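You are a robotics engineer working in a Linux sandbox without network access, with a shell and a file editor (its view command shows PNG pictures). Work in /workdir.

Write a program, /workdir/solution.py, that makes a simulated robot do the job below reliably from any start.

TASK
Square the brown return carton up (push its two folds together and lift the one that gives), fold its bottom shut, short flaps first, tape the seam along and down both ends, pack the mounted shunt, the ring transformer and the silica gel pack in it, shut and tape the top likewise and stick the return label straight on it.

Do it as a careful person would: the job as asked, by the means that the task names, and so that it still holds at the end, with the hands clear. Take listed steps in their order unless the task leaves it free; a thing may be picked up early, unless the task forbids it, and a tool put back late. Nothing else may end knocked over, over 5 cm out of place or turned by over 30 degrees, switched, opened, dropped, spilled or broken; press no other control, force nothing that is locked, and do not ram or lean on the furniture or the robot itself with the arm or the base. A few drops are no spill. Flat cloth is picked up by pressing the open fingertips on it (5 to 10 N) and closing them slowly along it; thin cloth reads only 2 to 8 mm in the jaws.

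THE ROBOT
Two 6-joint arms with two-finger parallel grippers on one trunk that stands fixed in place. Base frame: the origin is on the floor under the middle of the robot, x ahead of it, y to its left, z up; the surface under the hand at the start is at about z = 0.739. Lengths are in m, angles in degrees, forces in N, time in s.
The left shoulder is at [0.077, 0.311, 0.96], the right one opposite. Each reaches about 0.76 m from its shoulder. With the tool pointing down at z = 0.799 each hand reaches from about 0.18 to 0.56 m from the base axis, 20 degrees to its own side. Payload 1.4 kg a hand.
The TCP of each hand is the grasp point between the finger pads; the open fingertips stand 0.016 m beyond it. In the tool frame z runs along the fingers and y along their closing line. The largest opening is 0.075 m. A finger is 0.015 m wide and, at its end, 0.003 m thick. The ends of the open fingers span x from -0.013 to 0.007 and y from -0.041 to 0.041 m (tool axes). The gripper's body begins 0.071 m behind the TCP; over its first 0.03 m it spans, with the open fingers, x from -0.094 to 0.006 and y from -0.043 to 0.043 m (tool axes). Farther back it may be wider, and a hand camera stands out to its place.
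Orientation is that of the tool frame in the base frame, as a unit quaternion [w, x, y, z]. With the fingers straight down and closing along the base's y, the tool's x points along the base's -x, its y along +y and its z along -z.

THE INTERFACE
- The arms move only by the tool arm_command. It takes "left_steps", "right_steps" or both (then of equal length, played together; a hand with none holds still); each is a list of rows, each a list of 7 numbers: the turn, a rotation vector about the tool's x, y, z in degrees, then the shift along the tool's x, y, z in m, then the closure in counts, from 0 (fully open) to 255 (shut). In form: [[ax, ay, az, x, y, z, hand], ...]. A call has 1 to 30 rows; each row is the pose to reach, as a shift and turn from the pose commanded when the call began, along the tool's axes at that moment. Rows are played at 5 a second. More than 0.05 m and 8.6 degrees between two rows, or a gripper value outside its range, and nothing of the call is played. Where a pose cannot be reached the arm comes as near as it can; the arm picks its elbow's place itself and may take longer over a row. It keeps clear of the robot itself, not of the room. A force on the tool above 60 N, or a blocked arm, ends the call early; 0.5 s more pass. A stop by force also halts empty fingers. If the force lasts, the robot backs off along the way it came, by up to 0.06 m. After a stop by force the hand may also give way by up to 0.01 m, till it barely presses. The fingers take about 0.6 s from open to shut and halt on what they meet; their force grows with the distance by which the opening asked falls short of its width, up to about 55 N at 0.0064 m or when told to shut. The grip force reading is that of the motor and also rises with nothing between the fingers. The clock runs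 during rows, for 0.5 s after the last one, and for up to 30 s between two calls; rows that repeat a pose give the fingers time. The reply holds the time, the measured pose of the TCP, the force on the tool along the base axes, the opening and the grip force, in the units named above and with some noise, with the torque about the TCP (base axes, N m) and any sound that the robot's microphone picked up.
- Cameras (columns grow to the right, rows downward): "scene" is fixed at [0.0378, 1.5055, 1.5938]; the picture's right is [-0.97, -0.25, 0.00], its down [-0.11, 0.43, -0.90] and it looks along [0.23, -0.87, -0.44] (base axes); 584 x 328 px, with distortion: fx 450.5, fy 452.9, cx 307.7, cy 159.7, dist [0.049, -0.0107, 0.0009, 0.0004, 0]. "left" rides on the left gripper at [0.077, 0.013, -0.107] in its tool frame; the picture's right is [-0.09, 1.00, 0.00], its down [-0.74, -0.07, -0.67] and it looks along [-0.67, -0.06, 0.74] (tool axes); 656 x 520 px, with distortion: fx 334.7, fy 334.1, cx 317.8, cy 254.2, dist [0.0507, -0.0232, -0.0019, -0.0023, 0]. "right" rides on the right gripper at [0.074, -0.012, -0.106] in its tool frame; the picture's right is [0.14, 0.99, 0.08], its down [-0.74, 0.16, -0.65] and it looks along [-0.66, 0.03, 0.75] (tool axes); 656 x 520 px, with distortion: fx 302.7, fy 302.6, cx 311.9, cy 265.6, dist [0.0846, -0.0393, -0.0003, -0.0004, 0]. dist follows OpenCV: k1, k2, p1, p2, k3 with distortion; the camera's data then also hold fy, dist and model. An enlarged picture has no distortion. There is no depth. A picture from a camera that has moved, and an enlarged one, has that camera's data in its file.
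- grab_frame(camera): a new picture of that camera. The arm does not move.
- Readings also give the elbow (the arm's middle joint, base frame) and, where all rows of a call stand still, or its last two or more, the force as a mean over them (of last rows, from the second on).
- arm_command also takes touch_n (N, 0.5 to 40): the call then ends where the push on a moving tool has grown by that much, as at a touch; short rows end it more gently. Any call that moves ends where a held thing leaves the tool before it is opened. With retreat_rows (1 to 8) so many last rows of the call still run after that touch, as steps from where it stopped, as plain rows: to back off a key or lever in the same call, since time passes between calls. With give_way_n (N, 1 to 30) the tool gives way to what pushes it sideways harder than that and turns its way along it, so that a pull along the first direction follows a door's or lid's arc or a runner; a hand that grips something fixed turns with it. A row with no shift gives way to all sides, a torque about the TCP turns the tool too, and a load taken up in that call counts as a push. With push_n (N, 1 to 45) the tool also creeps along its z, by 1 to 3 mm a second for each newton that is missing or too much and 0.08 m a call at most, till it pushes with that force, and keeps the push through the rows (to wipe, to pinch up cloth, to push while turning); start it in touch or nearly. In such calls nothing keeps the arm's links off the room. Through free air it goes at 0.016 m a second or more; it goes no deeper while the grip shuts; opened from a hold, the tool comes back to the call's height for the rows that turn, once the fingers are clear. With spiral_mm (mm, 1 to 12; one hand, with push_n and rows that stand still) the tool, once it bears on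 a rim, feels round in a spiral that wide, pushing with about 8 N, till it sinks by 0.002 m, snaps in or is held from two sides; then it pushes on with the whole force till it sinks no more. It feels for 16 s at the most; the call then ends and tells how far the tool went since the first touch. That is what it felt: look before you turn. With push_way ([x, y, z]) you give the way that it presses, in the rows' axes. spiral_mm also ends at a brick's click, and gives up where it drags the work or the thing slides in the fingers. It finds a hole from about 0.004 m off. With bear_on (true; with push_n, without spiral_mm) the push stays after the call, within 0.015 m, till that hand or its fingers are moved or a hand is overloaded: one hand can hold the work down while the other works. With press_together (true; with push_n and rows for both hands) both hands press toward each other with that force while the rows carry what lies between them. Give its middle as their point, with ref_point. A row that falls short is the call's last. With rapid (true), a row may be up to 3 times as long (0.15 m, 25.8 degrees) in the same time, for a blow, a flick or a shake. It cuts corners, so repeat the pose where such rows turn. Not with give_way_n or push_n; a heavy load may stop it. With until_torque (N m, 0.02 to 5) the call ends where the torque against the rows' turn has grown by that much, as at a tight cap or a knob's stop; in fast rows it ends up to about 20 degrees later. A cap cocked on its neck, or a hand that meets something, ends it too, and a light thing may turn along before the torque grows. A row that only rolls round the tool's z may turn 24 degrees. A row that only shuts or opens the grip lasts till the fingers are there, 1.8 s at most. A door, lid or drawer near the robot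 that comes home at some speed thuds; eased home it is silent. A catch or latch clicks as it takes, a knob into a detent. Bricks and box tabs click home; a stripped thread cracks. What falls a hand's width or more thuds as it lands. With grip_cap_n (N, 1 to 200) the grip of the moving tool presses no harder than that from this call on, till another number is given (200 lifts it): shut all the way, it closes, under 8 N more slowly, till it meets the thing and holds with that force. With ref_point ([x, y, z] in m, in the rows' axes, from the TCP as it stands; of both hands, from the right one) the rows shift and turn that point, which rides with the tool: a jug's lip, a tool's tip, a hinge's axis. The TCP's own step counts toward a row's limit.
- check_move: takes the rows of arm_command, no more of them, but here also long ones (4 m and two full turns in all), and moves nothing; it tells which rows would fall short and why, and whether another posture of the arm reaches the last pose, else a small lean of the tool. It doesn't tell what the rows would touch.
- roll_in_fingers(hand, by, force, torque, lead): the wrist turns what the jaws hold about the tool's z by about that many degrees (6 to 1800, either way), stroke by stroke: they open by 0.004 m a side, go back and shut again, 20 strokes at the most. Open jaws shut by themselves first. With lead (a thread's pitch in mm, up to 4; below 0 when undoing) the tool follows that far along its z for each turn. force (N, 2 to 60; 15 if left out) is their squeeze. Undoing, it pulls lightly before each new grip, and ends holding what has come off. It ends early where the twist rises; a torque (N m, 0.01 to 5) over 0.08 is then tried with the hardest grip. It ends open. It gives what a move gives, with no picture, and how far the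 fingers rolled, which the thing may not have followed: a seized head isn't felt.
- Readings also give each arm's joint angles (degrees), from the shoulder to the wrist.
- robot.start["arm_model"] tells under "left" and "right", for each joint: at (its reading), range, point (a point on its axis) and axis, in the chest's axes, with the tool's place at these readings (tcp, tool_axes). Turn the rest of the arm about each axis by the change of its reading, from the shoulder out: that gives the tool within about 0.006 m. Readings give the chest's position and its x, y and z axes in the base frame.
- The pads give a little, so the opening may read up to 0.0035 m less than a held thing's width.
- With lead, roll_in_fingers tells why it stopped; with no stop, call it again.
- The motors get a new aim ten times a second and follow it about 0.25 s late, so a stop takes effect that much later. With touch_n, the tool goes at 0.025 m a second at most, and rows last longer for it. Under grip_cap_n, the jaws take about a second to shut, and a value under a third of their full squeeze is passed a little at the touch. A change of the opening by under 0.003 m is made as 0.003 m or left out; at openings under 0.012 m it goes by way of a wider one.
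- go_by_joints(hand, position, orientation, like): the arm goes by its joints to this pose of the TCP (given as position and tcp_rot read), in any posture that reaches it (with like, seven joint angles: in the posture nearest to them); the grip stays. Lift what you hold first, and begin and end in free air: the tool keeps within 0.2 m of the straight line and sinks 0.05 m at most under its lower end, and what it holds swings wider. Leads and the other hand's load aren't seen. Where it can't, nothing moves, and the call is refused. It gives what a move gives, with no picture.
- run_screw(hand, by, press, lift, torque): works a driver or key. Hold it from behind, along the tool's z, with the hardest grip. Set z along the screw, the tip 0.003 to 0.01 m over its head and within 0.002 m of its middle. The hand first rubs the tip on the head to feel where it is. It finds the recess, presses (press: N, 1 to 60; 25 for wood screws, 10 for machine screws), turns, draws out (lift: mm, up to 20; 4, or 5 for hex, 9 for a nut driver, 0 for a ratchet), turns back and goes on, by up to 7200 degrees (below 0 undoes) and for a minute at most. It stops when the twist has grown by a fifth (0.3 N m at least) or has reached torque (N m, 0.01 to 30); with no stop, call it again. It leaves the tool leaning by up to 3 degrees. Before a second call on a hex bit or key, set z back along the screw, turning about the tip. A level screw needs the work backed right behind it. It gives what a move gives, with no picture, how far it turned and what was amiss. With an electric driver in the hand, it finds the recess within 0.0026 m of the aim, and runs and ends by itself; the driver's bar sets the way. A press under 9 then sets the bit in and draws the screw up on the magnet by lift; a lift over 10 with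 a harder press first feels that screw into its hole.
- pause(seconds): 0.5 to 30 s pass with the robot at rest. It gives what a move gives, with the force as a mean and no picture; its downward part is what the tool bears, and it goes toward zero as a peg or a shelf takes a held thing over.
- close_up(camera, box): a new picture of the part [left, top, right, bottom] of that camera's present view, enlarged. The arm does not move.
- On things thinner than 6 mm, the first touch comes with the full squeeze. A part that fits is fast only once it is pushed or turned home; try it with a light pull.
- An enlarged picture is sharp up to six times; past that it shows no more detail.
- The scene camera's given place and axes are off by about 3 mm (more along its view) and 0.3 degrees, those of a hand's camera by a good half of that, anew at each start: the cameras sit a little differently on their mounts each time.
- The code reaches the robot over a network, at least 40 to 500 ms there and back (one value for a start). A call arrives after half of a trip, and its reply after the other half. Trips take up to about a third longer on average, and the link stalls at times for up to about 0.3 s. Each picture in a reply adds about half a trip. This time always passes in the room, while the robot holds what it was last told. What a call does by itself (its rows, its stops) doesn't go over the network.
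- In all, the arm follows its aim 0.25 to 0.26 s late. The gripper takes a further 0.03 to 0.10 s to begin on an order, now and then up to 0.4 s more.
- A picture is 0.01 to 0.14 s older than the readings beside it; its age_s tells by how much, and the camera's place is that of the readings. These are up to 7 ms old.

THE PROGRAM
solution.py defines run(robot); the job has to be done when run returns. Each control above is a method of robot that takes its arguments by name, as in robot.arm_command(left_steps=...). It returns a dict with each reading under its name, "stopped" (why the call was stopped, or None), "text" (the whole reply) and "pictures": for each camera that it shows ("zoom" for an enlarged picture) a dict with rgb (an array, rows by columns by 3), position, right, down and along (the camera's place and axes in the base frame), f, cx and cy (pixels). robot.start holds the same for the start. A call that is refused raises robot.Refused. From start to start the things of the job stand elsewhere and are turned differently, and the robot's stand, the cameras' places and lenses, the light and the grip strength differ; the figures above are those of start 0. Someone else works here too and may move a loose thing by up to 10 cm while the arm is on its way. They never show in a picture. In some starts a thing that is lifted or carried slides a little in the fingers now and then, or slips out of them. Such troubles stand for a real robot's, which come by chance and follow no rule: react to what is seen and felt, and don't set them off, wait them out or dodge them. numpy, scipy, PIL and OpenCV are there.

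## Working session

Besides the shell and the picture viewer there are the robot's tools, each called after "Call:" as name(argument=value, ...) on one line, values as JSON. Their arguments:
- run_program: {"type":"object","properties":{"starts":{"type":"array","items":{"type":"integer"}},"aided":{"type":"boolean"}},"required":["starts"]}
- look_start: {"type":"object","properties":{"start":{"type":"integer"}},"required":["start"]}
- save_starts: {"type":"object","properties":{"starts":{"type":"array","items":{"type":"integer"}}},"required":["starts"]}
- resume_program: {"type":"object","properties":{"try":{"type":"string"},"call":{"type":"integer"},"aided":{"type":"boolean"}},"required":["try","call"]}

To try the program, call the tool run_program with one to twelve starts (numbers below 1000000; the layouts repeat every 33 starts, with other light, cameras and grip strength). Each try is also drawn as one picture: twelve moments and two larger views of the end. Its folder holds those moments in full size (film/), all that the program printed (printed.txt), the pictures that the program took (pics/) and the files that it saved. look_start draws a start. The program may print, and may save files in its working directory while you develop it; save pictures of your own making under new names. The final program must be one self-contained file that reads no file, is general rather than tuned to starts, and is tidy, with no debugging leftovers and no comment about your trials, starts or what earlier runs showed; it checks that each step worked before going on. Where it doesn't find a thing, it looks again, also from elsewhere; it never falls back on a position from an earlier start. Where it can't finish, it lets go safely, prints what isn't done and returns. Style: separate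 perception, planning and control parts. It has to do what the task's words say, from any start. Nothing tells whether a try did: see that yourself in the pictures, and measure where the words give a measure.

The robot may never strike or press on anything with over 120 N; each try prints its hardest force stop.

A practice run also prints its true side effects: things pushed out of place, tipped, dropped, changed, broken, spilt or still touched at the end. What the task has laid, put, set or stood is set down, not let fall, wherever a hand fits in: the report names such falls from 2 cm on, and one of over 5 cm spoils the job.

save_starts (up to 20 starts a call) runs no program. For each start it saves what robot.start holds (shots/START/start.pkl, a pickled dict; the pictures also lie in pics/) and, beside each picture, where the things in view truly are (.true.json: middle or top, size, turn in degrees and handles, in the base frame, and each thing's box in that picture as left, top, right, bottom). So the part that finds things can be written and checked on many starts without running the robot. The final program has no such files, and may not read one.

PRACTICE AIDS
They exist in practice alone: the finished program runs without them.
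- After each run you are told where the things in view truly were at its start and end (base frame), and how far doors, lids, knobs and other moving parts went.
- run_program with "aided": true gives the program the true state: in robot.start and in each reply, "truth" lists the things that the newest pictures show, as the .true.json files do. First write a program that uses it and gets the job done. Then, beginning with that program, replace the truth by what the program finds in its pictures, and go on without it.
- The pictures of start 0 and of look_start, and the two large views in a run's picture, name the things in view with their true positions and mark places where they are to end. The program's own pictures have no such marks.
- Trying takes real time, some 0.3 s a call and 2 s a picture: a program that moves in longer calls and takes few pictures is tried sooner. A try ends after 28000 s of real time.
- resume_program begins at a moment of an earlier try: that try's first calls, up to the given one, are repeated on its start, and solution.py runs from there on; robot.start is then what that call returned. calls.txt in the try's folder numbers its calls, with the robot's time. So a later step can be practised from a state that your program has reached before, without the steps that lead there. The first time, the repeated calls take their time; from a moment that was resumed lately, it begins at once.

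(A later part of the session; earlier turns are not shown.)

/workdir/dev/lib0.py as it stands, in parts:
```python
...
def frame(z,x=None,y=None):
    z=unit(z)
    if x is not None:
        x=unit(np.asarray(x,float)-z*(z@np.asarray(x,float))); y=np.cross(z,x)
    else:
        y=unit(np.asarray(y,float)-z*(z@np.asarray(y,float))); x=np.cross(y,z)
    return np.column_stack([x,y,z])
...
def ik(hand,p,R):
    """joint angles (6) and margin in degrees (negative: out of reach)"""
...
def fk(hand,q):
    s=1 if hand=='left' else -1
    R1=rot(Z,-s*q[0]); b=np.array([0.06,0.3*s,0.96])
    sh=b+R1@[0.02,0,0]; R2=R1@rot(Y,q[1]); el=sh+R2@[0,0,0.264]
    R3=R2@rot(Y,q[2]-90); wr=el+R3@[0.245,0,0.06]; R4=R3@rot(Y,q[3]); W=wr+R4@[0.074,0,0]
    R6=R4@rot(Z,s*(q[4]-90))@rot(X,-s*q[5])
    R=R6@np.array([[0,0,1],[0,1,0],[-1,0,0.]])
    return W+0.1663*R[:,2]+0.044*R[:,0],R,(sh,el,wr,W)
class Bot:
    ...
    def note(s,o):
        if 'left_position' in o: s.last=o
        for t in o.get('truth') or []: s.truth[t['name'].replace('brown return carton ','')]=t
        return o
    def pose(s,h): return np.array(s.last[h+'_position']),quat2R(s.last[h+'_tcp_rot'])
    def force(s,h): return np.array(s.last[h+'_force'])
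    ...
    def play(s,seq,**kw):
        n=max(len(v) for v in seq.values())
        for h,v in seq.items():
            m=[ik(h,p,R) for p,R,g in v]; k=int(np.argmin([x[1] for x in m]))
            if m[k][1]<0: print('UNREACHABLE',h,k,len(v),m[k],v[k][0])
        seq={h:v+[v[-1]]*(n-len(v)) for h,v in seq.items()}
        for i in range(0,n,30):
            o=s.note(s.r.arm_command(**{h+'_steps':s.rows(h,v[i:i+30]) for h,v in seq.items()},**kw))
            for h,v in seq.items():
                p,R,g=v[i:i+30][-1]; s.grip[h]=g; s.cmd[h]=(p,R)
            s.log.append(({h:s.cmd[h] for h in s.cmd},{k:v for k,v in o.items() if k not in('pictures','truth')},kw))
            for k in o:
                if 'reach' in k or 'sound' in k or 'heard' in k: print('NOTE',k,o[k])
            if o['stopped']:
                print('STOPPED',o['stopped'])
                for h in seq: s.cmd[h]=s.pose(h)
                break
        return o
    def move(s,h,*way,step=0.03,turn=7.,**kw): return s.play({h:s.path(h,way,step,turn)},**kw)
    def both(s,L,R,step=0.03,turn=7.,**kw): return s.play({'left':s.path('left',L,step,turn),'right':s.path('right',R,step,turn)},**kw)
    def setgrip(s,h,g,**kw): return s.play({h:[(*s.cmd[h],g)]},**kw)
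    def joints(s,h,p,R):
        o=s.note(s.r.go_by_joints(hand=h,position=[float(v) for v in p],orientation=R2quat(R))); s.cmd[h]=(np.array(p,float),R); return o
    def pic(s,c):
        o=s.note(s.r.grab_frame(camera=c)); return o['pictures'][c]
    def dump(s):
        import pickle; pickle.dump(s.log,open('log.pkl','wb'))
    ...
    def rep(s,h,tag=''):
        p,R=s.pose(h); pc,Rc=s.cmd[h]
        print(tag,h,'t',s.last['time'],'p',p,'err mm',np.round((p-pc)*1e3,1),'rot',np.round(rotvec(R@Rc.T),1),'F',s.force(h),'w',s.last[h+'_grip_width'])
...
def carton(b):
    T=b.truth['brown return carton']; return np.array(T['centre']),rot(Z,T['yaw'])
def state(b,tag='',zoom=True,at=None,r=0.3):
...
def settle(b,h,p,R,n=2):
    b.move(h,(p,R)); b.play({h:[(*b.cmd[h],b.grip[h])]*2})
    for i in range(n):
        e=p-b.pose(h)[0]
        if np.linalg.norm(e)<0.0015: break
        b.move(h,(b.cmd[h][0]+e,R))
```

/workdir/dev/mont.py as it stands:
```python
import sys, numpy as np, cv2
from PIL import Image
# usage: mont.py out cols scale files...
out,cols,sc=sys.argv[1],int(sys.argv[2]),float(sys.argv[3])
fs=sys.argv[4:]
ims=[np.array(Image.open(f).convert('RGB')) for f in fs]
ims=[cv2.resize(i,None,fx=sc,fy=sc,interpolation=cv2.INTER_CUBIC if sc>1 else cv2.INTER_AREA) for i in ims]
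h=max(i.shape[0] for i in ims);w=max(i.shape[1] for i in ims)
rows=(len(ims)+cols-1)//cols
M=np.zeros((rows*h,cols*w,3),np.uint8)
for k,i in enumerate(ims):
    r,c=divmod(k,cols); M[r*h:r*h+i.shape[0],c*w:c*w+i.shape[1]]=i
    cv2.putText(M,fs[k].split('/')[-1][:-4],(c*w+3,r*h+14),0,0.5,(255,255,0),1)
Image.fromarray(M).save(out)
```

View /workdir/dev/m.png

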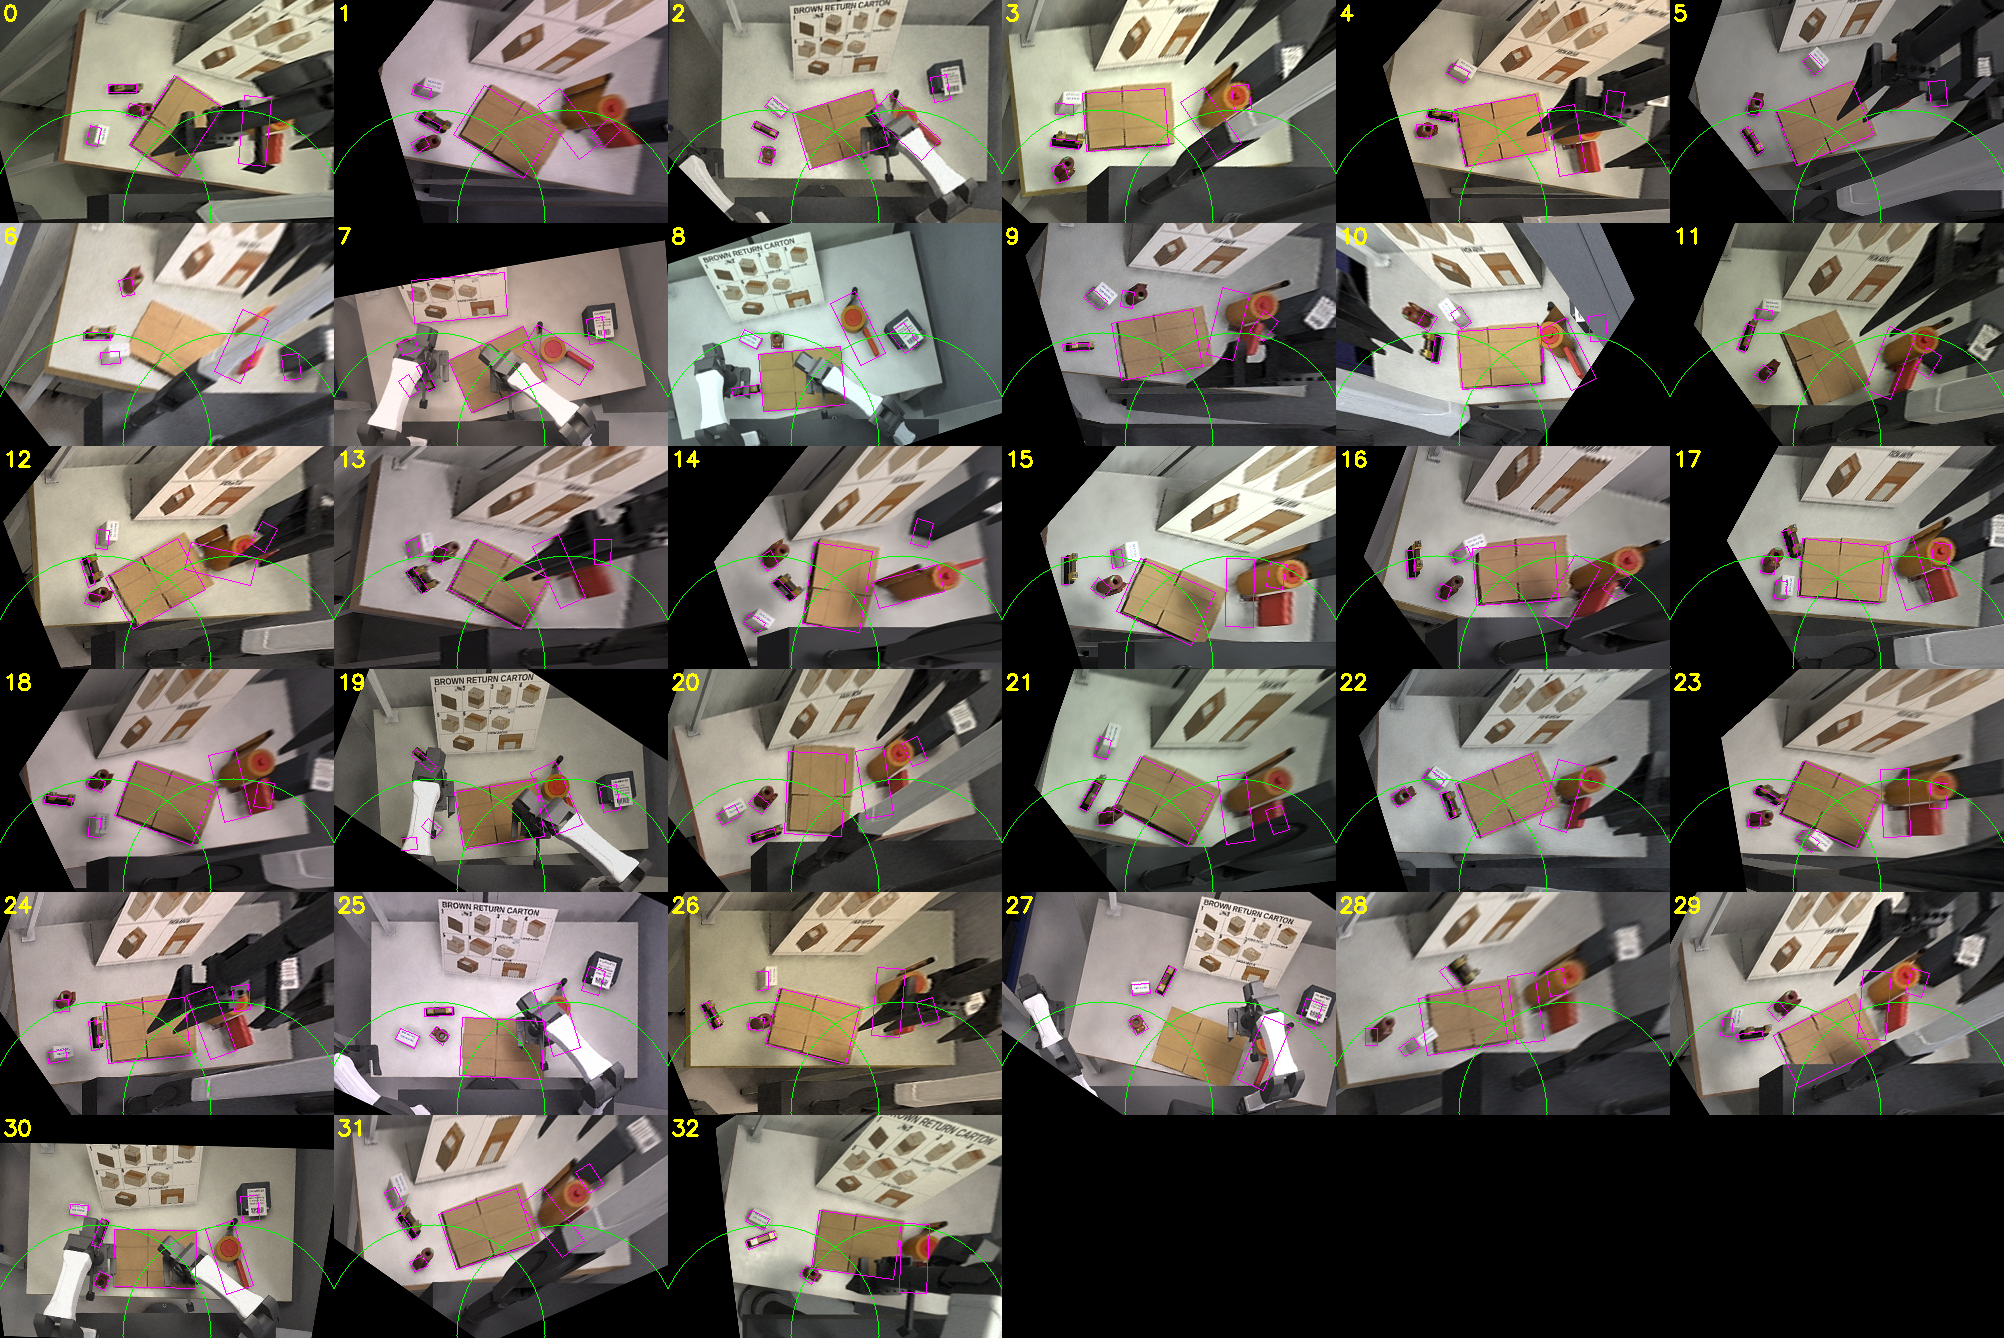

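```bash
cd /workdir; python3 - <<'EOF'
s=open('/workdir/dev/lib0.py').read()
s=s.replace("""                print('STOPPED',o['stopped'])
                for h in seq: s.cmd[h]=s.pose(h)
""","""                import re
                print('STOPPED',o['stopped'][:70] if 'as was asked' in o['stopped'] else o['stopped'])
                k=int(re.search(r'row (\\d+)',o['stopped']).group(1))
                for h,v in seq.items():
                    pts=[c0[h]]+[w[:2] for w in v[i:i+30]]; best=None; m=s.pose(h)[0]
                    for a,c in zip(pts[:k],pts[1:k+1]):
                        d=c[0]-a[0]; t=np.clip((m-a[0])@d/max(d@d,1e-12),0,1); q=a[0]+t*d
                        if best is None or np.linalg.norm(q-m)<=best[0]: best=(np.linalg.norm(q-m),q,c[1])
                    s.cmd[h]=best[1:]
""")
s=s.replace("""            o=s.note(s.r.arm_command(""","""            c0=dict(s.cmd); o=s.note(s.r.arm_command(""")
open('/workdir/dev/lib0.py','w').write(s)
EOF
cat > dev/e1.py <<'EOF'
def run(robot):
    b=Bot(robot); o,C=carton(b); o[2]-=0.002; ex,ey=C[:,0],C[:,1]
    def tool(d,el): return frame(d*np.cos(np.radians(el))-Z*np.sin(np.radians(el)),x=-ey)
    def tcp(tip,R,w=0.039):   # lower finger tip -> tcp
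        s=-np.sign(R[2,1]); return tip-R@[-0.002,w*s,0.016]
    RL=tool(ex,50); RR=tool(-ex,55)
    tl=o-ex*0.135; tr=o+ex*0.28
    b.joints('left',tcp(tl+Z*0.12,RL,0),RL); b.joints('right',tcp(tr+Z*0.12,RR),RR); b.setgrip('left',255)
    for h,t,R,w in (('left',tl,RL,0),('right',tr,RR,.039)):
        settle(b,h,tcp(t+Z*0.025,R,w),R); b.rep(h)
        r=b.move(h,(tcp(t-Z*0.012,R,w),R),step=0.01); b.rep(h,'touch')
        print('tip',b.pose(h)[0]-tcp(t,b.pose(h)[1],w))
    state(b,'down')
    pl=b.cmd['left'][0]; pr=b.cmd['right'][0]
    b.both([(pl+ex*0.03,RL)],[(pr-ex*0.035,RR)],step=0.004); b.rep('left');b.rep('right')
    state(b,'in'); b.pic('right')
    def arc(th):
        a=np.radians(th); s=0.135-0.015*min(1,th/90)
        return tcp(o+ex*(0.11+s*np.cos(a))+Z*s*np.sin(a),RR)-Z*0.012*(1-min(1,th/90))
    th0=0
    for th in (15,35,60,90):
        b.move('right',*[(arc(t),RR) for t in np.linspace(th0,th,6)[1:]],step=0.01); th0=th; b.rep('left');b.rep('right'); state(b,th)
    b.move('right',*[(arc(t)+ex*0.02+Z*0.01,RR) for t in np.linspace(90,40,8)],step=0.01); state(b,'released')
    b.dump()
EOF
cat dev/lib0.py dev/e1.py > solution.py; cat > dev/show.sh <<'EOF'
#!/bin/bash
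# show.sh cols scale [pattern]: montage of the last run's pictures
cd /workdir; d=$(ls -d runs/* | tail -1); python3 dev/mont.py dev/m.png ${1:-4} ${2:-0.7} $(ls $d/pics/*.png | grep -v 000_ | grep -E "${3:-.}")
EOF
chmod +x dev/show.sh
```

```text
(no output)
```

Call:
run_program(starts=[9], aided=true)

```text
start 9: the program crashed; ended at 2 s after 2 calls; force stops 0; side effects: none; picture: runs/010_start9/film.png
truly, at the start (base frame, m): brown return carton middle [0.489, 0.125, 0.747], turned -80.0 degrees; mounted shunt middle [0.491, 0.417, 0.76], turned -88.0 degrees; brown return carton inside top [0.441, 0.117, 0.824], turned -80.0 degrees; ring transformer middle [0.707, 0.185, 0.764], turned -98.0 degrees; silica gel pack middle [0.705, 0.329, 0.761], turned 49.0 degrees; return label middle [0.583, -0.429, 0.821], turned -127.0 degrees; brown return carton back bottom flap middle [0.423, -0.038, 0.757], turned to 0.0 degrees (shut 90.0, open 0.0); brown return carton left bottom flap middle [0.395, 0.145, 0.754], turned to 0.0 degrees (shut 90.0, open 0.0); brown return carton front bottom flap middle [0.397, 0.109, 0.747], turned to 0.0 degrees (shut 90.0, open 0.0); brown return carton back wall middle [0.515, -0.022, 0.757], turned to 178.0 degrees (shut 90.0, open 0.0); brown return carton left wall middle [0.483, 0.16, 0.754], turned to 2.0 degrees (shut 90.0, open 0.0); brown return carton left top flap middle [0.572, 0.175, 0.754], turned to 0.0 degrees (shut 90.0, open 0.0); brown return carton back top flap middle [0.608, -0.006, 0.757], turned to 0.0 degrees (shut 90.0, open 0.0); brown return carton front top flap middle [0.582, 0.142, 0.747], turned to 0.0 degrees (shut 90.0, open 0.0); red tape gun middle [0.594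, -0.266, 0.775], turned -14.0 degrees
truly, at the end (base frame, m): brown return carton middle [0.489, 0.125, 0.747], turned -80.0 degrees; mounted shunt middle [0.491, 0.417, 0.76], turned -88.0 degrees; brown return carton inside top [0.441, 0.117, 0.824], turned -80.0 degrees; ring transformer middle [0.707, 0.185, 0.764], turned -98.0 degrees; silica gel pack middle [0.705, 0.329, 0.761], turned 49.0 degrees; return label middle [0.583, -0.429, 0.821], turned -127.0 degrees; brown return carton left wall middle [0.483, 0.16, 0.754], turned to 2.0 degrees (shut 90.0, open 0.0); brown return carton left bottom flap middle [0.395, 0.145, 0.754], turned to 0.0 degrees (shut 90.0, open 0.0); brown return carton left top flap middle [0.572, 0.175, 0.754], turned to 0.0 degrees (shut 90.0, open 0.0); brown return carton front bottom flap middle [0.397, 0.109, 0.747], turned to 0.0 degrees (shut 90.0, open 0.0); brown return carton front top flap middle [0.582, 0.142, 0.747], turned to 0.0 degrees (shut 90.0, open 0.0); brown return carton back bottom flap middle [0.423, -0.038, 0.757], turned to 0.0 degrees (shut 90.0, open 0.0); brown return carton back wall middle [0.515, -0.022, 0.757], turned to 178.0 degrees (shut 90.0, open 0.0); brown return carton back top flap middle [0.608, -0.006, 0.757], turned to 0.0 degrees (shut 90.0, open 0.0); red tape gun middle [0.594, -0.266, 0.775], turned -14.0 degrees
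truly, parts that move: brown return carton back bottom flap turns from 90 (shut) to 0 (open) degrees: 0 at the start, 0 to 0 on the way, 0 at the end; brown return carton left bottom flap turns from 90 (shut) to 0 (open) degrees: 0 at the start, 0 to 0 on the way, 0 at the end; brown return carton front bottom flap turns from 90 (shut) to 0 (open) degrees: 0 at the start, 0 to 0 on the way, 0 at the end; brown return carton back wall turns from 90 (shut) to 0 (open) degrees: 178 at the start, 178 to 178 on the way, 178 at the end; brown return carton left wall turns from 90 (shut) to 0 (open) degrees: 2 at the start, 2 to 2 on the way, 2 at the end; brown return carton left top flap turns from 90 (shut) to 0 (open) degrees: 0 at the start, 0 to 0 on the way, 0 at the end; brown return carton back top flap turns from 90 (shut) to 0 (open) degrees: 0 at the start, 0 to 0 on the way, 0 at the end; brown return carton front top flap turns from 90 (shut) to 0 (open) degrees: 0 at the start, 0 to 0 on the way, 0 at the end
Traceback (most recent call last):
  File "solution.py", line 141, in run
    b.joints('left',tcp(tl+Z*0.12,RL,0),RL); b.joints('right',tcp(tr+Z*0.12,RR),RR); b.setgrip('left',255)
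                                             ~~~~~~~~^^^^^^^^^^^^^^^^^^^^^^^^^^^^^^
  File "solution.py", line 100, in joints
    o=s.note(s.r.go_by_joints(hand=h,position=[float(v) for v in p],orientation=R2quat(R))); s.cmd[h]=(np.array(p,float),R); return o
             ~~~~~~~~~~~~~~~~^^^^^^^^^^^^^^^^^^^^^^^^^^^^^^^^^^^^^^^^^^^^^^^^^^^^^^^^^^^^^
Refused: it found no way there; nothing moved
```

```bash
cd /workdir; dev/show.sh 3 0.9 zoom
```

```text
Traceback (most recent call last):
  File "/workdir/dev/mont.py", line 8, in <module>
    h=max(i.shape[0] for i in ims);w=max(i.shape[1] for i in ims)
ValueError: max() iterable argument is empty
```

View /workdir/dev/m.png

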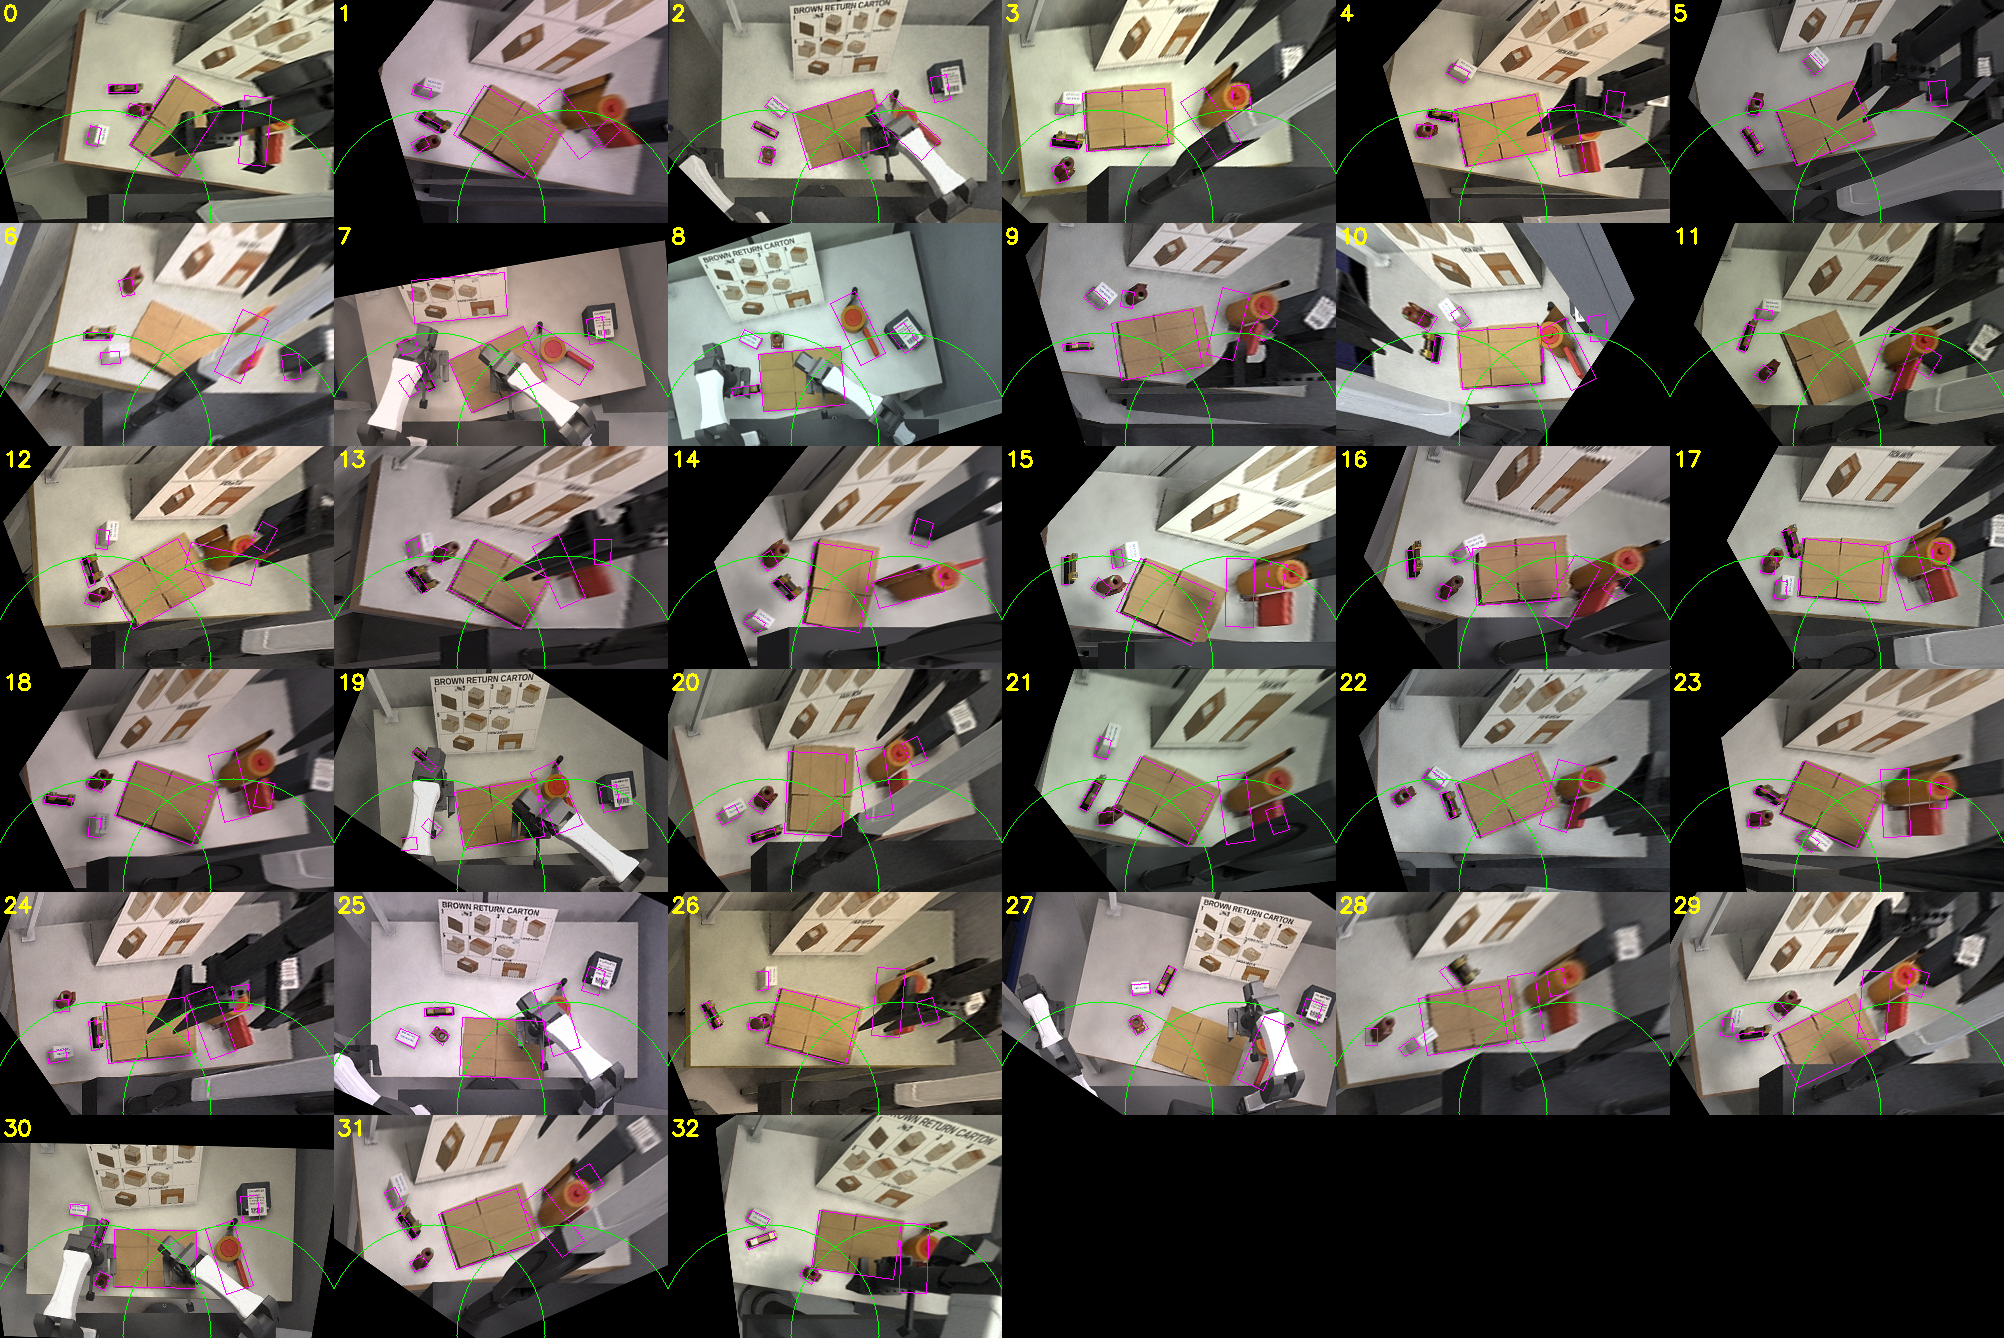

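```bash
cd /workdir; sed -i 's/def tool(d,el): return frame(d\*np.cos(np.radians(el))-Z\*np.sin(np.radians(el)),x=-ey)/def tool(d,el): return rot(ex,20)@frame(d*np.cos(np.radians(el))-Z*np.sin(np.radians(el)),x=-ey)/; s/tl=o-ex\*0.135; tr=o+ex\*0.28/o=o-ey*0.02; tl=o-ex*0.135; tr=o+ex*0.28; print(ik("right",tcp(tr+Z*0.1,RR),RR))/; s/Z\*0.12/Z*0.1/g' dev/e1.py; cat dev/lib0.py dev/e1.py > solution.py; sed -i 's#^cd /workdir; #cd /workdir; rm -f dev/m.png; #' dev/show.sh
```

```text
(no output)
```

Call:
run_program(starts=[9], aided=true)

```text
start 9: the program ran to its end; ended at 34 s after 26 calls; force stops 0; side effects: none; picture: runs/011_start9/film.png
truly, at the start (base frame, m): brown return carton middle [0.489, 0.125, 0.747], turned -80.0 degrees; mounted shunt middle [0.491, 0.417, 0.76], turned -88.0 degrees; brown return carton inside top [0.441, 0.117, 0.824], turned -80.0 degrees; ring transformer middle [0.707, 0.185, 0.764], turned -98.0 degrees; silica gel pack middle [0.705, 0.329, 0.761], turned 49.0 degrees; return label middle [0.583, -0.429, 0.821], turned -127.0 degrees; brown return carton back bottom flap middle [0.423, -0.038, 0.757], turned to 0.0 degrees (shut 90.0, open 0.0); brown return carton left bottom flap middle [0.395, 0.145, 0.754], turned to 0.0 degrees (shut 90.0, open 0.0); brown return carton front bottom flap middle [0.397, 0.109, 0.747], turned to 0.0 degrees (shut 90.0, open 0.0); brown return carton back wall middle [0.515, -0.022, 0.757], turned to 178.0 degrees (shut 90.0, open 0.0); brown return carton left wall middle [0.483, 0.16, 0.754], turned to 2.0 degrees (shut 90.0, open 0.0); brown return carton left top flap middle [0.572, 0.175, 0.754], turned to 0.0 degrees (shut 90.0, open 0.0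); brown return carton back top flap middle [0.608, -0.006, 0.757], turned to 0.0 degrees (shut 90.0, open 0.0); brown return carton front top flap middle [0.582, 0.142, 0.747], turned to 0.0 degrees (shut 90.0, open 0.0); red tape gun middle [0.594, -0.266, 0.775], turned -14.0 degrees
truly, at the end (base frame, m): brown return carton middle [0.49, 0.142, 0.747], turned -82.0 degrees; mounted shunt middle [0.491, 0.417, 0.76], turned -88.0 degrees; brown return carton inside top [0.441, 0.135, 0.824], turned -82.0 degrees; ring transformer middle [0.707, 0.185, 0.764], turned -98.0 degrees; silica gel pack middle [0.705, 0.329, 0.761], turned 49.0 degrees; brown return carton left wall middle [0.485, 0.177, 0.754], turned to 2.0 degrees (shut 90.0, open 0.0); brown return carton left bottom flap middle [0.396, 0.165, 0.754], turned to 0.0 degrees (shut 90.0, open 0.0); brown return carton right wall middle [0.515, -0.042, 0.75], turned to 2.0 degrees (shut 90.0, open 0.0); brown return carton back wall middle [0.511, -0.007, 0.757], turned to 178.0 degrees (shut 90.0, open 0.0); brown return carton right bottom flap middle [0.426, -0.054, 0.75], turned to -0.0 degrees (shut 90.0, open 0.0); brown return carton back bottom flap middle [0.418, -0.019, 0.757], turned to 0.0 degrees (shut 90.0, open 0.0); brown return carton front bottom flap middle [0.397, 0.129, 0.747], turned to 0.0 degrees (shut 90.0, open 0.0); brown return carton left top flap middle [0.575, 0.189, 0.754], turned to 0.0 degrees (shut 90.0, open 0.0); brown return carton right top flap middle [0.604, -0.029, 0.75], turned to -0.0 degrees (shut 90.0, open 0.0); brown return carton back top flap middle [0.604, 0.006, 0.757], turned to 0.0 degrees (shut 90.0, open 0.0); brown return carton front top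 flap middle [0.583, 0.155, 0.747], turned to 0.0 degrees (shut 90.0, open 0.0)
truly, parts that move: brown return carton back bottom flap turns from 90 (shut) to 0 (open) degrees: 0 at the start, 0 to 0 on the way, 0 at the end; brown return carton left bottom flap turns from 90 (shut) to 0 (open) degrees: 0 at the start, 0 to 0 on the way, 0 at the end; brown return carton front bottom flap turns from 90 (shut) to 0 (open) degrees: 0 at the start, 0 to 0 on the way, 0 at the end; brown return carton back wall turns from 90 (shut) to 0 (open) degrees: 178 at the start, 178 to 178 on the way, 178 at the end; brown return carton left wall turns from 90 (shut) to 0 (open) degrees: 2 at the start, 2 to 2 on the way, 2 at the end; brown return carton left top flap turns from 90 (shut) to 0 (open) degrees: 0 at the start, 0 to 0 on the way, 0 at the end; brown return carton back top flap turns from 90 (shut) to 0 (open) degrees: 0 at the start, 0 to 0 on the way, 0 at the end; brown return carton front top flap turns from 90 (shut) to 0 (open) degrees: 0 at the start, 0 to 0 on the way, 0 at the end
6] rot [-0.4  0.4  0.3] F [-6.1  2.1  7.3] w 0.0
tip [-0.003   0.0008 -0.0014]
 right t 13.1 p [ 0.5011 -0.1335  0.803 ] err mm [ 5.5 -3.5 11.7] rot [-0.3 -1.1 -0.4] F [ 0.  -1.   1.9] w 0.0749
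touch right t 14.5 p [ 0.5001 -0.1351  0.7843] err mm [-0.1 -0.9 18.6] rot [-0.2 -0.2 -0.6] F [-7.2 -2.1  7.1] w 0.0749
tip [-0.0002 -0.0012  0.0068]
STATE down [0.489, 0.125, 0.747] -80.0 0 {'Bb': 0.0, 'Bt': 0.0, 'bw': 178.0, 'Fb': 0.0, 'Ft': 0.0, 'Lb': 0.0, 'Lt': 0.0, 'lw': 2.0}
 left t 17.4 p [0.4361 0.2611 0.7543] err mm [-7.2 27.1 10.5] rot [-0.2  2.9  3.6] F [-8.4 17.  15.1] w 0.0
 right t 17.4 p [ 0.5011 -0.1294  0.7831] err mm [  7.  -29.6  17.4] rot [-2.5  0.7 -3.1] F [-2.  -9.3 12.8] w 0.0749
STATE in [0.489, 0.125, 0.747] -80.0 0 {'Bb': 0.0, 'Bt': 0.0, 'bw': 178.0, 'Fb': 0.0, 'Ft': 0.0, 'Lb': 0.0, 'Lt': 0.0, 'lw': 2.0}
 left t 19.9 p [0.436  0.261  0.7544] err mm [-7.3 27.  10.6] rot [-0.   3.1  3.6] F [-8.4 16.3 14. ] w 0.0
 right t 19.9 p [ 0.4899 -0.0981  0.7882] err mm [ -3.   -5.2 -13.7] rot [-1.8  0.7  0.1] F [ 2.6 -0.3 -1.7] w 0.0749
STATE 15 [0.49, 0.141, 0.747] -82.0 0 {'Bb': 0.0, 'Bt': 0.0, 'bw': 178.0, 'Fb': 0.0, 'Lb': 0.0, 'Lt': 0.0, 'lw': 2.0, 'Rb': -0.0, 'Rt': -0.0, 'rw': 2.0}
 left t 22.2 p [0.436  0.261  0.7544] err mm [-7.3 27.  10.6] rot [-0.   3.1  3.6] F [-8.1 16.5 14.5] w 0.0
 right t 22.2 p [ 0.4854 -0.0759  0.8262] err mm [ -3.6  -4.9 -18.2] rot [-0.9  1.2  0.2] F [-0.1 -0.5 -3.1] w 0.0749
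STATE 35 [0.49, 0.142, 0.747] -82.0 0 {'Bb': 0.0, 'Bt': 0.0, 'bw': 178.0, 'Fb': 0.0, 'Lb': 0.0, 'Lt': 0.0, 'lw': 2.0, 'Rb': -0.0, 'Rt': -0.0, 'rw': 2.0}
 left t 25.3 p [0.436  0.261  0.7545] err mm [-7.3 27.  10.7] rot [-0.   3.1  3.6] F [-7.3 17.2 13.9] w 0.0
 right t 25.3 p [ 0.4769 -0.0315  0.863 ] err mm [ -4.6  -3.1 -18.9] rot [-0.3  1.8  0.7] F [ 0.5 -0.7 -3.7] w 0.0749
STATE 60 [0.49, 0.142, 0.747] -82.0 0 {'Bb': 0.0, 'Bt': 0.0, 'bw': 178.0, 'Fb': 0.0, 'Lb': 0.0, 'Lt': 0.0, 'lw': 2.0, 'Rb': -0.0, 'Rt': -0.0, 'rw': 2.0}
 left t 28.4 p [0.436  0.261  0.7545] err mm [-7.3 27.  10.7] rot [-0.   3.1  3.6] F [-8.2 17.8 15.4] w 0.0
 right t 28.4 p [0.4699 0.0315 0.8992] err mm [-0.8 -1.7  1.5] rot [ 0.6 -0.3  0.9] F [-4.5 -2.9 -1.1] w 0.0749
STATE 90 [0.49, 0.142, 0.747] -82.0 0 {'Bb': 0.0, 'Bt': 0.0, 'bw': 178.0, 'Fb': 0.0, 'Ft': 0.0, 'Lb': 0.0, 'Lt': 0.0, 'lw': 2.0, 'Rb': -0.0, 'rw': 2.0}
STATE released [0.49, 0.142, 0.747] -82.0 0 {'Bb': 0.0, 'Bt': 0.0, 'bw': 178.0, 'Fb': 0.0, 'Lb': 0.0, 'Lt': 0.0, 'lw': 2.0, 'Rb': -0.0, 'Rt': -0.0, 'rw': 2.0}
```

```bash
cd /workdir; dev/show.sh 3 0.9 zoom
```

```text
(no output)
```

View /workdir/dev/m.png

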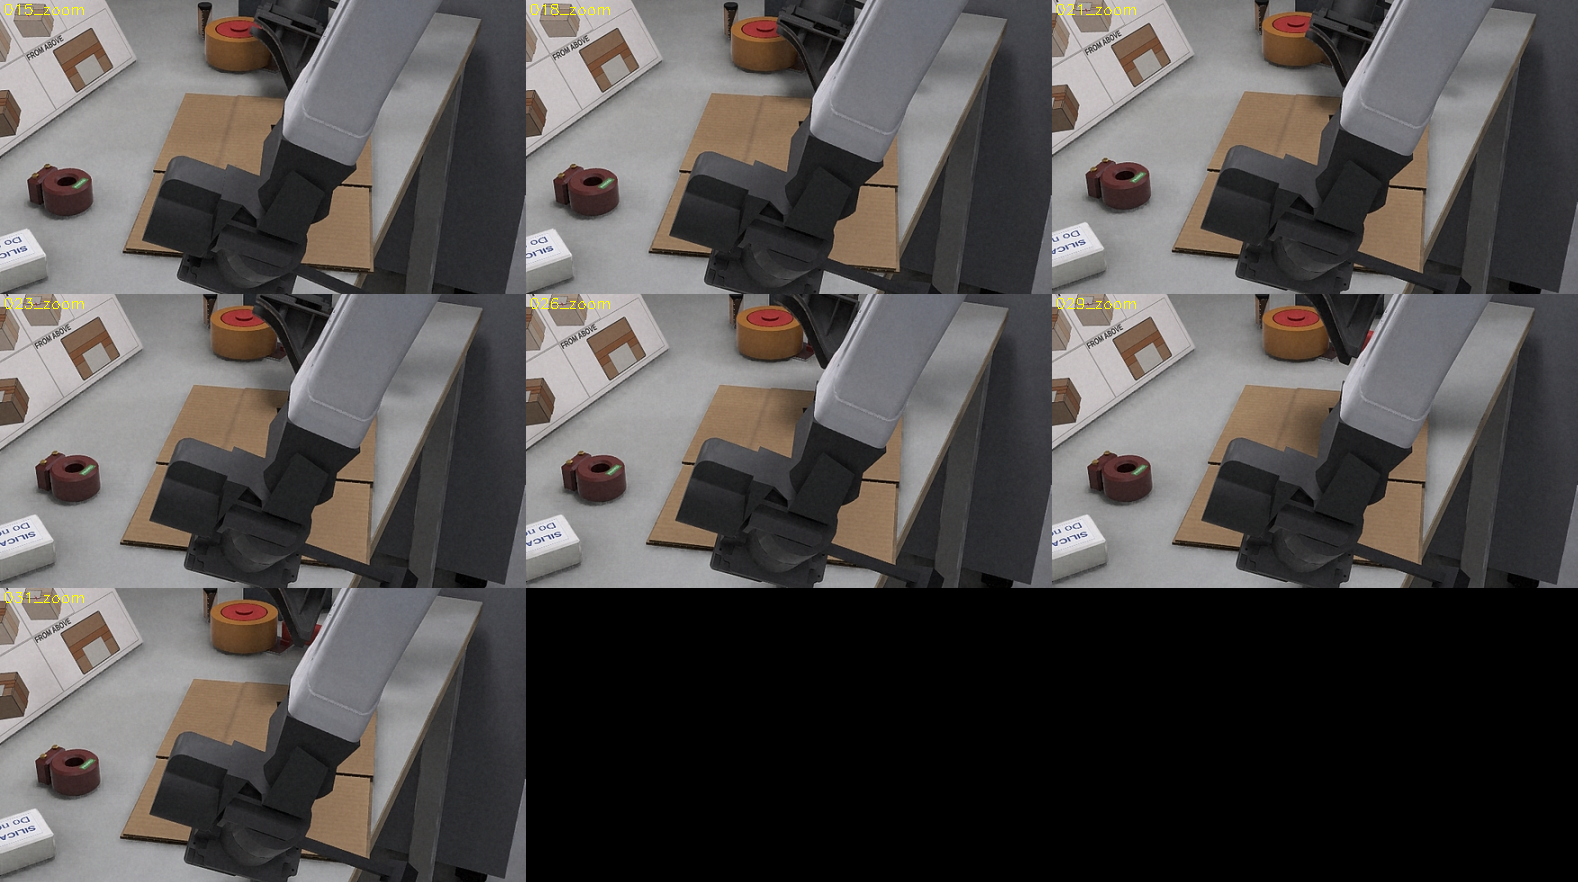

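```bash
cd /workdir; cat > dev/e1.py <<'EOF'
def run(robot):
    import pickle
    b=Bot(robot); out=[]
    for p,R in (([0.38,-0.2,0.9],frame([0.3,0.2,-1],x=[-1,0,0])),([0.6,-0.2,0.92],frame([1,0.3,-0.5],x=[0,0,-1]))):
        b.joints('right',p,R); q0,_=ik('right',np.array(p),R)
        for dq in [0,1,2,3,4,4,4,3.5,3,2.5,2,1,0,-1,-2,-2,-2,-1.5,-1,-.5,0,.5,1,2]:
            qc=q0+dq; pp,RR,_=fk('right',qc); b.play({'right':[(pp,RR,0)]})
            q,_=ik('right',*b.pose('right')); print(dq,b.last['time'],np.round(q-qc,2),np.round(q-q0,2),b.force('right'))
        for i in range(4):
            b.note(robot.pause(seconds=2)); q,_=ik('right',*b.pose('right')); print('pause',np.round(q-qc,2))
EOF
cat dev/lib0.py dev/e1.py > solution.py
```

```text
(no output)
```

Call:
run_program(starts=[9])

```text
start 9: the program ran to its end; ended at 71 s after 58 calls; force stops 0; side effects: none; picture: runs/012_start9/film.png
truly, at the start (base frame, m): brown return carton middle [0.489, 0.125, 0.747], turned -80.0 degrees; mounted shunt middle [0.491, 0.417, 0.76], turned -88.0 degrees; brown return carton inside top [0.441, 0.117, 0.824], turned -80.0 degrees; ring transformer middle [0.707, 0.185, 0.764], turned -98.0 degrees; silica gel pack middle [0.705, 0.329, 0.761], turned 49.0 degrees; return label middle [0.583, -0.429, 0.821], turned -127.0 degrees; brown return carton back bottom flap middle [0.423, -0.038, 0.757], turned to 0.0 degrees (shut 90.0, open 0.0); brown return carton left bottom flap middle [0.395, 0.145, 0.754], turned to 0.0 degrees (shut 90.0, open 0.0); brown return carton front bottom flap middle [0.397, 0.109, 0.747], turned to 0.0 degrees (shut 90.0, open 0.0); brown return carton back wall middle [0.515, -0.022, 0.757],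 turned to 178.0 degrees (shut 90.0, open 0.0); brown return carton left wall middle [0.483, 0.16, 0.754], turned to 2.0 degrees (shut 90.0, open 0.0); brown return carton left top flap middle [0.572, 0.175, 0.754], turned to 0.0 degrees (shut 90.0, open 0.0); brown return carton back top flap middle [0.608, -0.006, 0.757], turned to 0.0 degrees (shut 90.0, open 0.0); brown return carton front top flap middle [0.582, 0.142, 0.747], turned to 0.0 degrees (shut 90.0, open 0.0); red tape gun middle [0.594, -0.266, 0.775], turned -14.0 degrees
truly, at the end (base frame, m): brown return carton middle [0.489, 0.125, 0.747], turned -80.0 degrees; mounted shunt middle [0.491, 0.417, 0.76], turned -88.0 degrees; brown return carton inside top [0.441, 0.117, 0.824], turned -80.0 degrees; ring transformer middle [0.707, 0.185, 0.764], turned -98.0 degrees; silica gel pack middle [0.705, 0.329, 0.761], turned 49.0 degrees; return label middle [0.583, -0.429, 0.821], turned -127.0 degrees; red tape gun middle [0.594, -0.266, 0.775], turned -14.0 degrees; brown return carton right top flap middle [0.61, -0.041, 0.75], turned to -0.0 degrees (shut 90.0, open 0.0); brown return carton back wall middle [0.515, -0.022, 0.757], turned to 178.0 degrees (shut 90.0, open 0.0); brown return carton back top flap middle [0.608, -0.006, 0.757], turned to 0.0 degrees (shut 90.0, open 0.0); brown return carton left bottom flap middle [0.395, 0.145, 0.754], turned to 0.0 degrees (shut 90.0, open 0.0); brown return carton back bottom flap middle [0.423, -0.038, 0.757], turned to 0.0 degrees (shut 90.0, open 0.0); brown return carton front bottom flap middle [0.397, 0.109, 0.747], turned to 0.0 degrees (shut 90.0, open 0.0); label feeder middle [0.603, -0.445, 0.783], turned -127.0 degrees; brown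 return carton left wall middle [0.483, 0.16, 0.754], turned to 2.0 degrees (shut 90.0, open 0.0); brown return carton left top flap middle [0.572, 0.175, 0.754], turned to 0.0 degrees (shut 90.0, open 0.0)
truly, parts that move: brown return carton back bottom flap turns from 90 (shut) to 0 (open) degrees: 0 at the start, 0 to 0 on the way, 0 at the end; brown return carton left bottom flap turns from 90 (shut) to 0 (open) degrees: 0 at the start, 0 to 0 on the way, 0 at the end; brown return carton front bottom flap turns from 90 (shut) to 0 (open) degrees: 0 at the start, 0 to 0 on the way, 0 at the end; brown return carton back wall turns from 90 (shut) to 0 (open) degrees: 178 at the start, 178 to 178 on the way, 178 at the end; brown return carton left wall turns from 90 (shut) to 0 (open) degrees: 2 at the start, 2 to 2 on the way, 2 at the end; brown return carton left top flap turns from 90 (shut) to 0 (open) degrees: 0 at the start, 0 to 0 on the way, 0 at the end; brown return carton back top flap turns from 90 (shut) to 0 (open) degrees: 0 at the start, 0 to 0 on the way, 0 at the end; brown return carton front top flap turns from 90 (shut) to 0 (open) degrees: 0 at the start, 0 to 0 on the way, 0 at the end
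  -0.86 -0.37 -0.54 -0.48 -0.34]
0 37.6 [ 0.15 -1.14  1.    0.97  0.63  0.57] [ 0.15 -1.14  1.    0.97  0.63  0.57] [-5.7 -0.8  0.7]
1 38.5 [-0.38 -1.04  0.08 -0.04 -0.03 -0.3 ] [ 0.62 -0.04  1.08  0.96  0.97  0.7 ] [-1.9 -0.3  1.1]
2 39.5 [-0.09 -1.23 -0.82 -0.74 -0.5  -0.72] [1.91 0.77 1.18 1.26 1.5  1.28] [ 0.5 -0.5  1.8]
3 40.5 [-0.26 -1.14 -0.72 -1.07 -0.63 -0.53] [2.74 1.86 2.28 1.93 2.37 2.47] [-0.3 -0.4  1.6]
4 41.5 [-0.36 -1.11 -0.72 -0.96 -0.94 -0.69] [3.64 2.89 3.28 3.04 3.06 3.31] [ 0.6 -0.2  1.5]
4 42.4 [-0.31 -1.06 -0.67 -0.76 -0.71 -0.49] [3.69 2.94 3.33 3.24 3.29 3.51] [ 0.2 -0.4  1.7]
4 43.4 [-0.31 -1.06 -0.67 -0.76 -0.71 -0.49] [3.69 2.94 3.33 3.24 3.29 3.51] [-0.1 -0.7  2.3]
3.5 44.3 [ 0.05 -0.6  -0.17 -0.2  -0.22 -0.12] [3.55 2.9  3.33 3.3  3.28 3.38] [-0.5 -0.8  1.1]
3 45.2 [ 0.34 -0.13  0.35  0.19  0.23  0.45] [3.34 2.87 3.35 3.19 3.23 3.45] [-0.3  0.4  1.5]
2.5 46.2 [0.38 0.34 0.86 0.64 0.67 0.78] [2.88 2.84 3.36 3.14 3.17 3.28] [-0.9  0.5 -0.7]
2 47.3 [0.28 0.8  1.26 0.78 0.64 0.56] [2.28 2.8  3.26 2.78 2.64 2.56] [-2.   0.3 -1.3]
1 48.2 [0.27 1.7  0.75 1.41 0.73 0.89] [1.27 2.7  1.75 2.41 1.73 1.89] [ 0.  -1.  -3.1]
0 49.2 [0.18 1.61 0.94 1.08 0.74 0.8 ] [0.18 1.61 0.94 1.08 0.74 0.8 ] [ 0.9  0.1 -2.8]
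-1 50.4 [0.41 1.3  0.65 1.29 0.79 0.52] [-0.59  0.3  -0.35  0.29 -0.21 -0.48] [ 1.3  0.7 -2.3]
-2 51.4 [0.24 1.5  1.39 1.03 0.93 0.77] [-1.76 -0.5  -0.61 -0.97 -1.07 -1.23] [-0.7  0.  -3.7]
-2 52.4 [0.3  1.36 1.17 0.84 1.01 0.64] [-1.7  -0.64 -0.83 -1.16 -0.99 -1.36] [-0.4 -0.4 -2.2]
-2 53.3 [0.3  1.36 1.17 0.84 1.01 0.64] [-1.7  -0.64 -0.83 -1.16 -0.99 -1.36] [-1.  -0.3 -2.2]
-1.5 54.2 [0.01 0.92 0.68 0.26 0.54 0.19] [-1.49 -0.58 -0.82 -1.24 -0.96 -1.31] [-0.5 -0.1 -1.9]
-1 55.2 [-0.4   0.44  0.19 -0.18 -0.03 -0.31] [-1.4  -0.56 -0.81 -1.18 -1.03 -1.31] [ 0.6 -0.8 -1.9]
-0.5 56.1 [-0.22 -0.04 -0.27 -0.65 -0.29 -0.7 ] [-0.72 -0.54 -0.77 -1.15 -0.79 -1.2 ] [ 0.8 -1.   0.3]
0 57.1 [-0.43 -0.48 -0.79 -0.82 -0.81 -0.9 ] [-0.43 -0.48 -0.79 -0.82 -0.81 -0.9 ] [ 1.1 -0.2  1.1]
0.5 58.0 [-0.17 -1.01 -0.73 -1.11 -0.43 -0.8 ] [ 0.33 -0.51 -0.23 -0.61  0.07 -0.3 ] [ 0.1 -0.7  1.4]
1 59.0 [-0.44 -1.2  -0.73 -0.94 -0.75 -0.6 ] [ 0.56 -0.2   0.27  0.06  0.25  0.4 ] [-0.3 -1.   2.2]
2 60.0 [-0.22 -0.98 -0.32 -1.35 -0.65 -0.62] [1.78 1.02 1.68 0.65 1.35 1.38] [-0.3 -0.9  0.7]
pause [-0.3  -0.98 -0.35 -0.5  -0.84 -0.58]
pause [-0.3  -0.98 -0.35 -0.5  -0.84 -0.58]
pause [-0.3  -0.98 -0.35 -0.5  -0.84 -0.58]
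pause [-0.3  -0.98 -0.35 -0.5  -0.84 -0.58]
```

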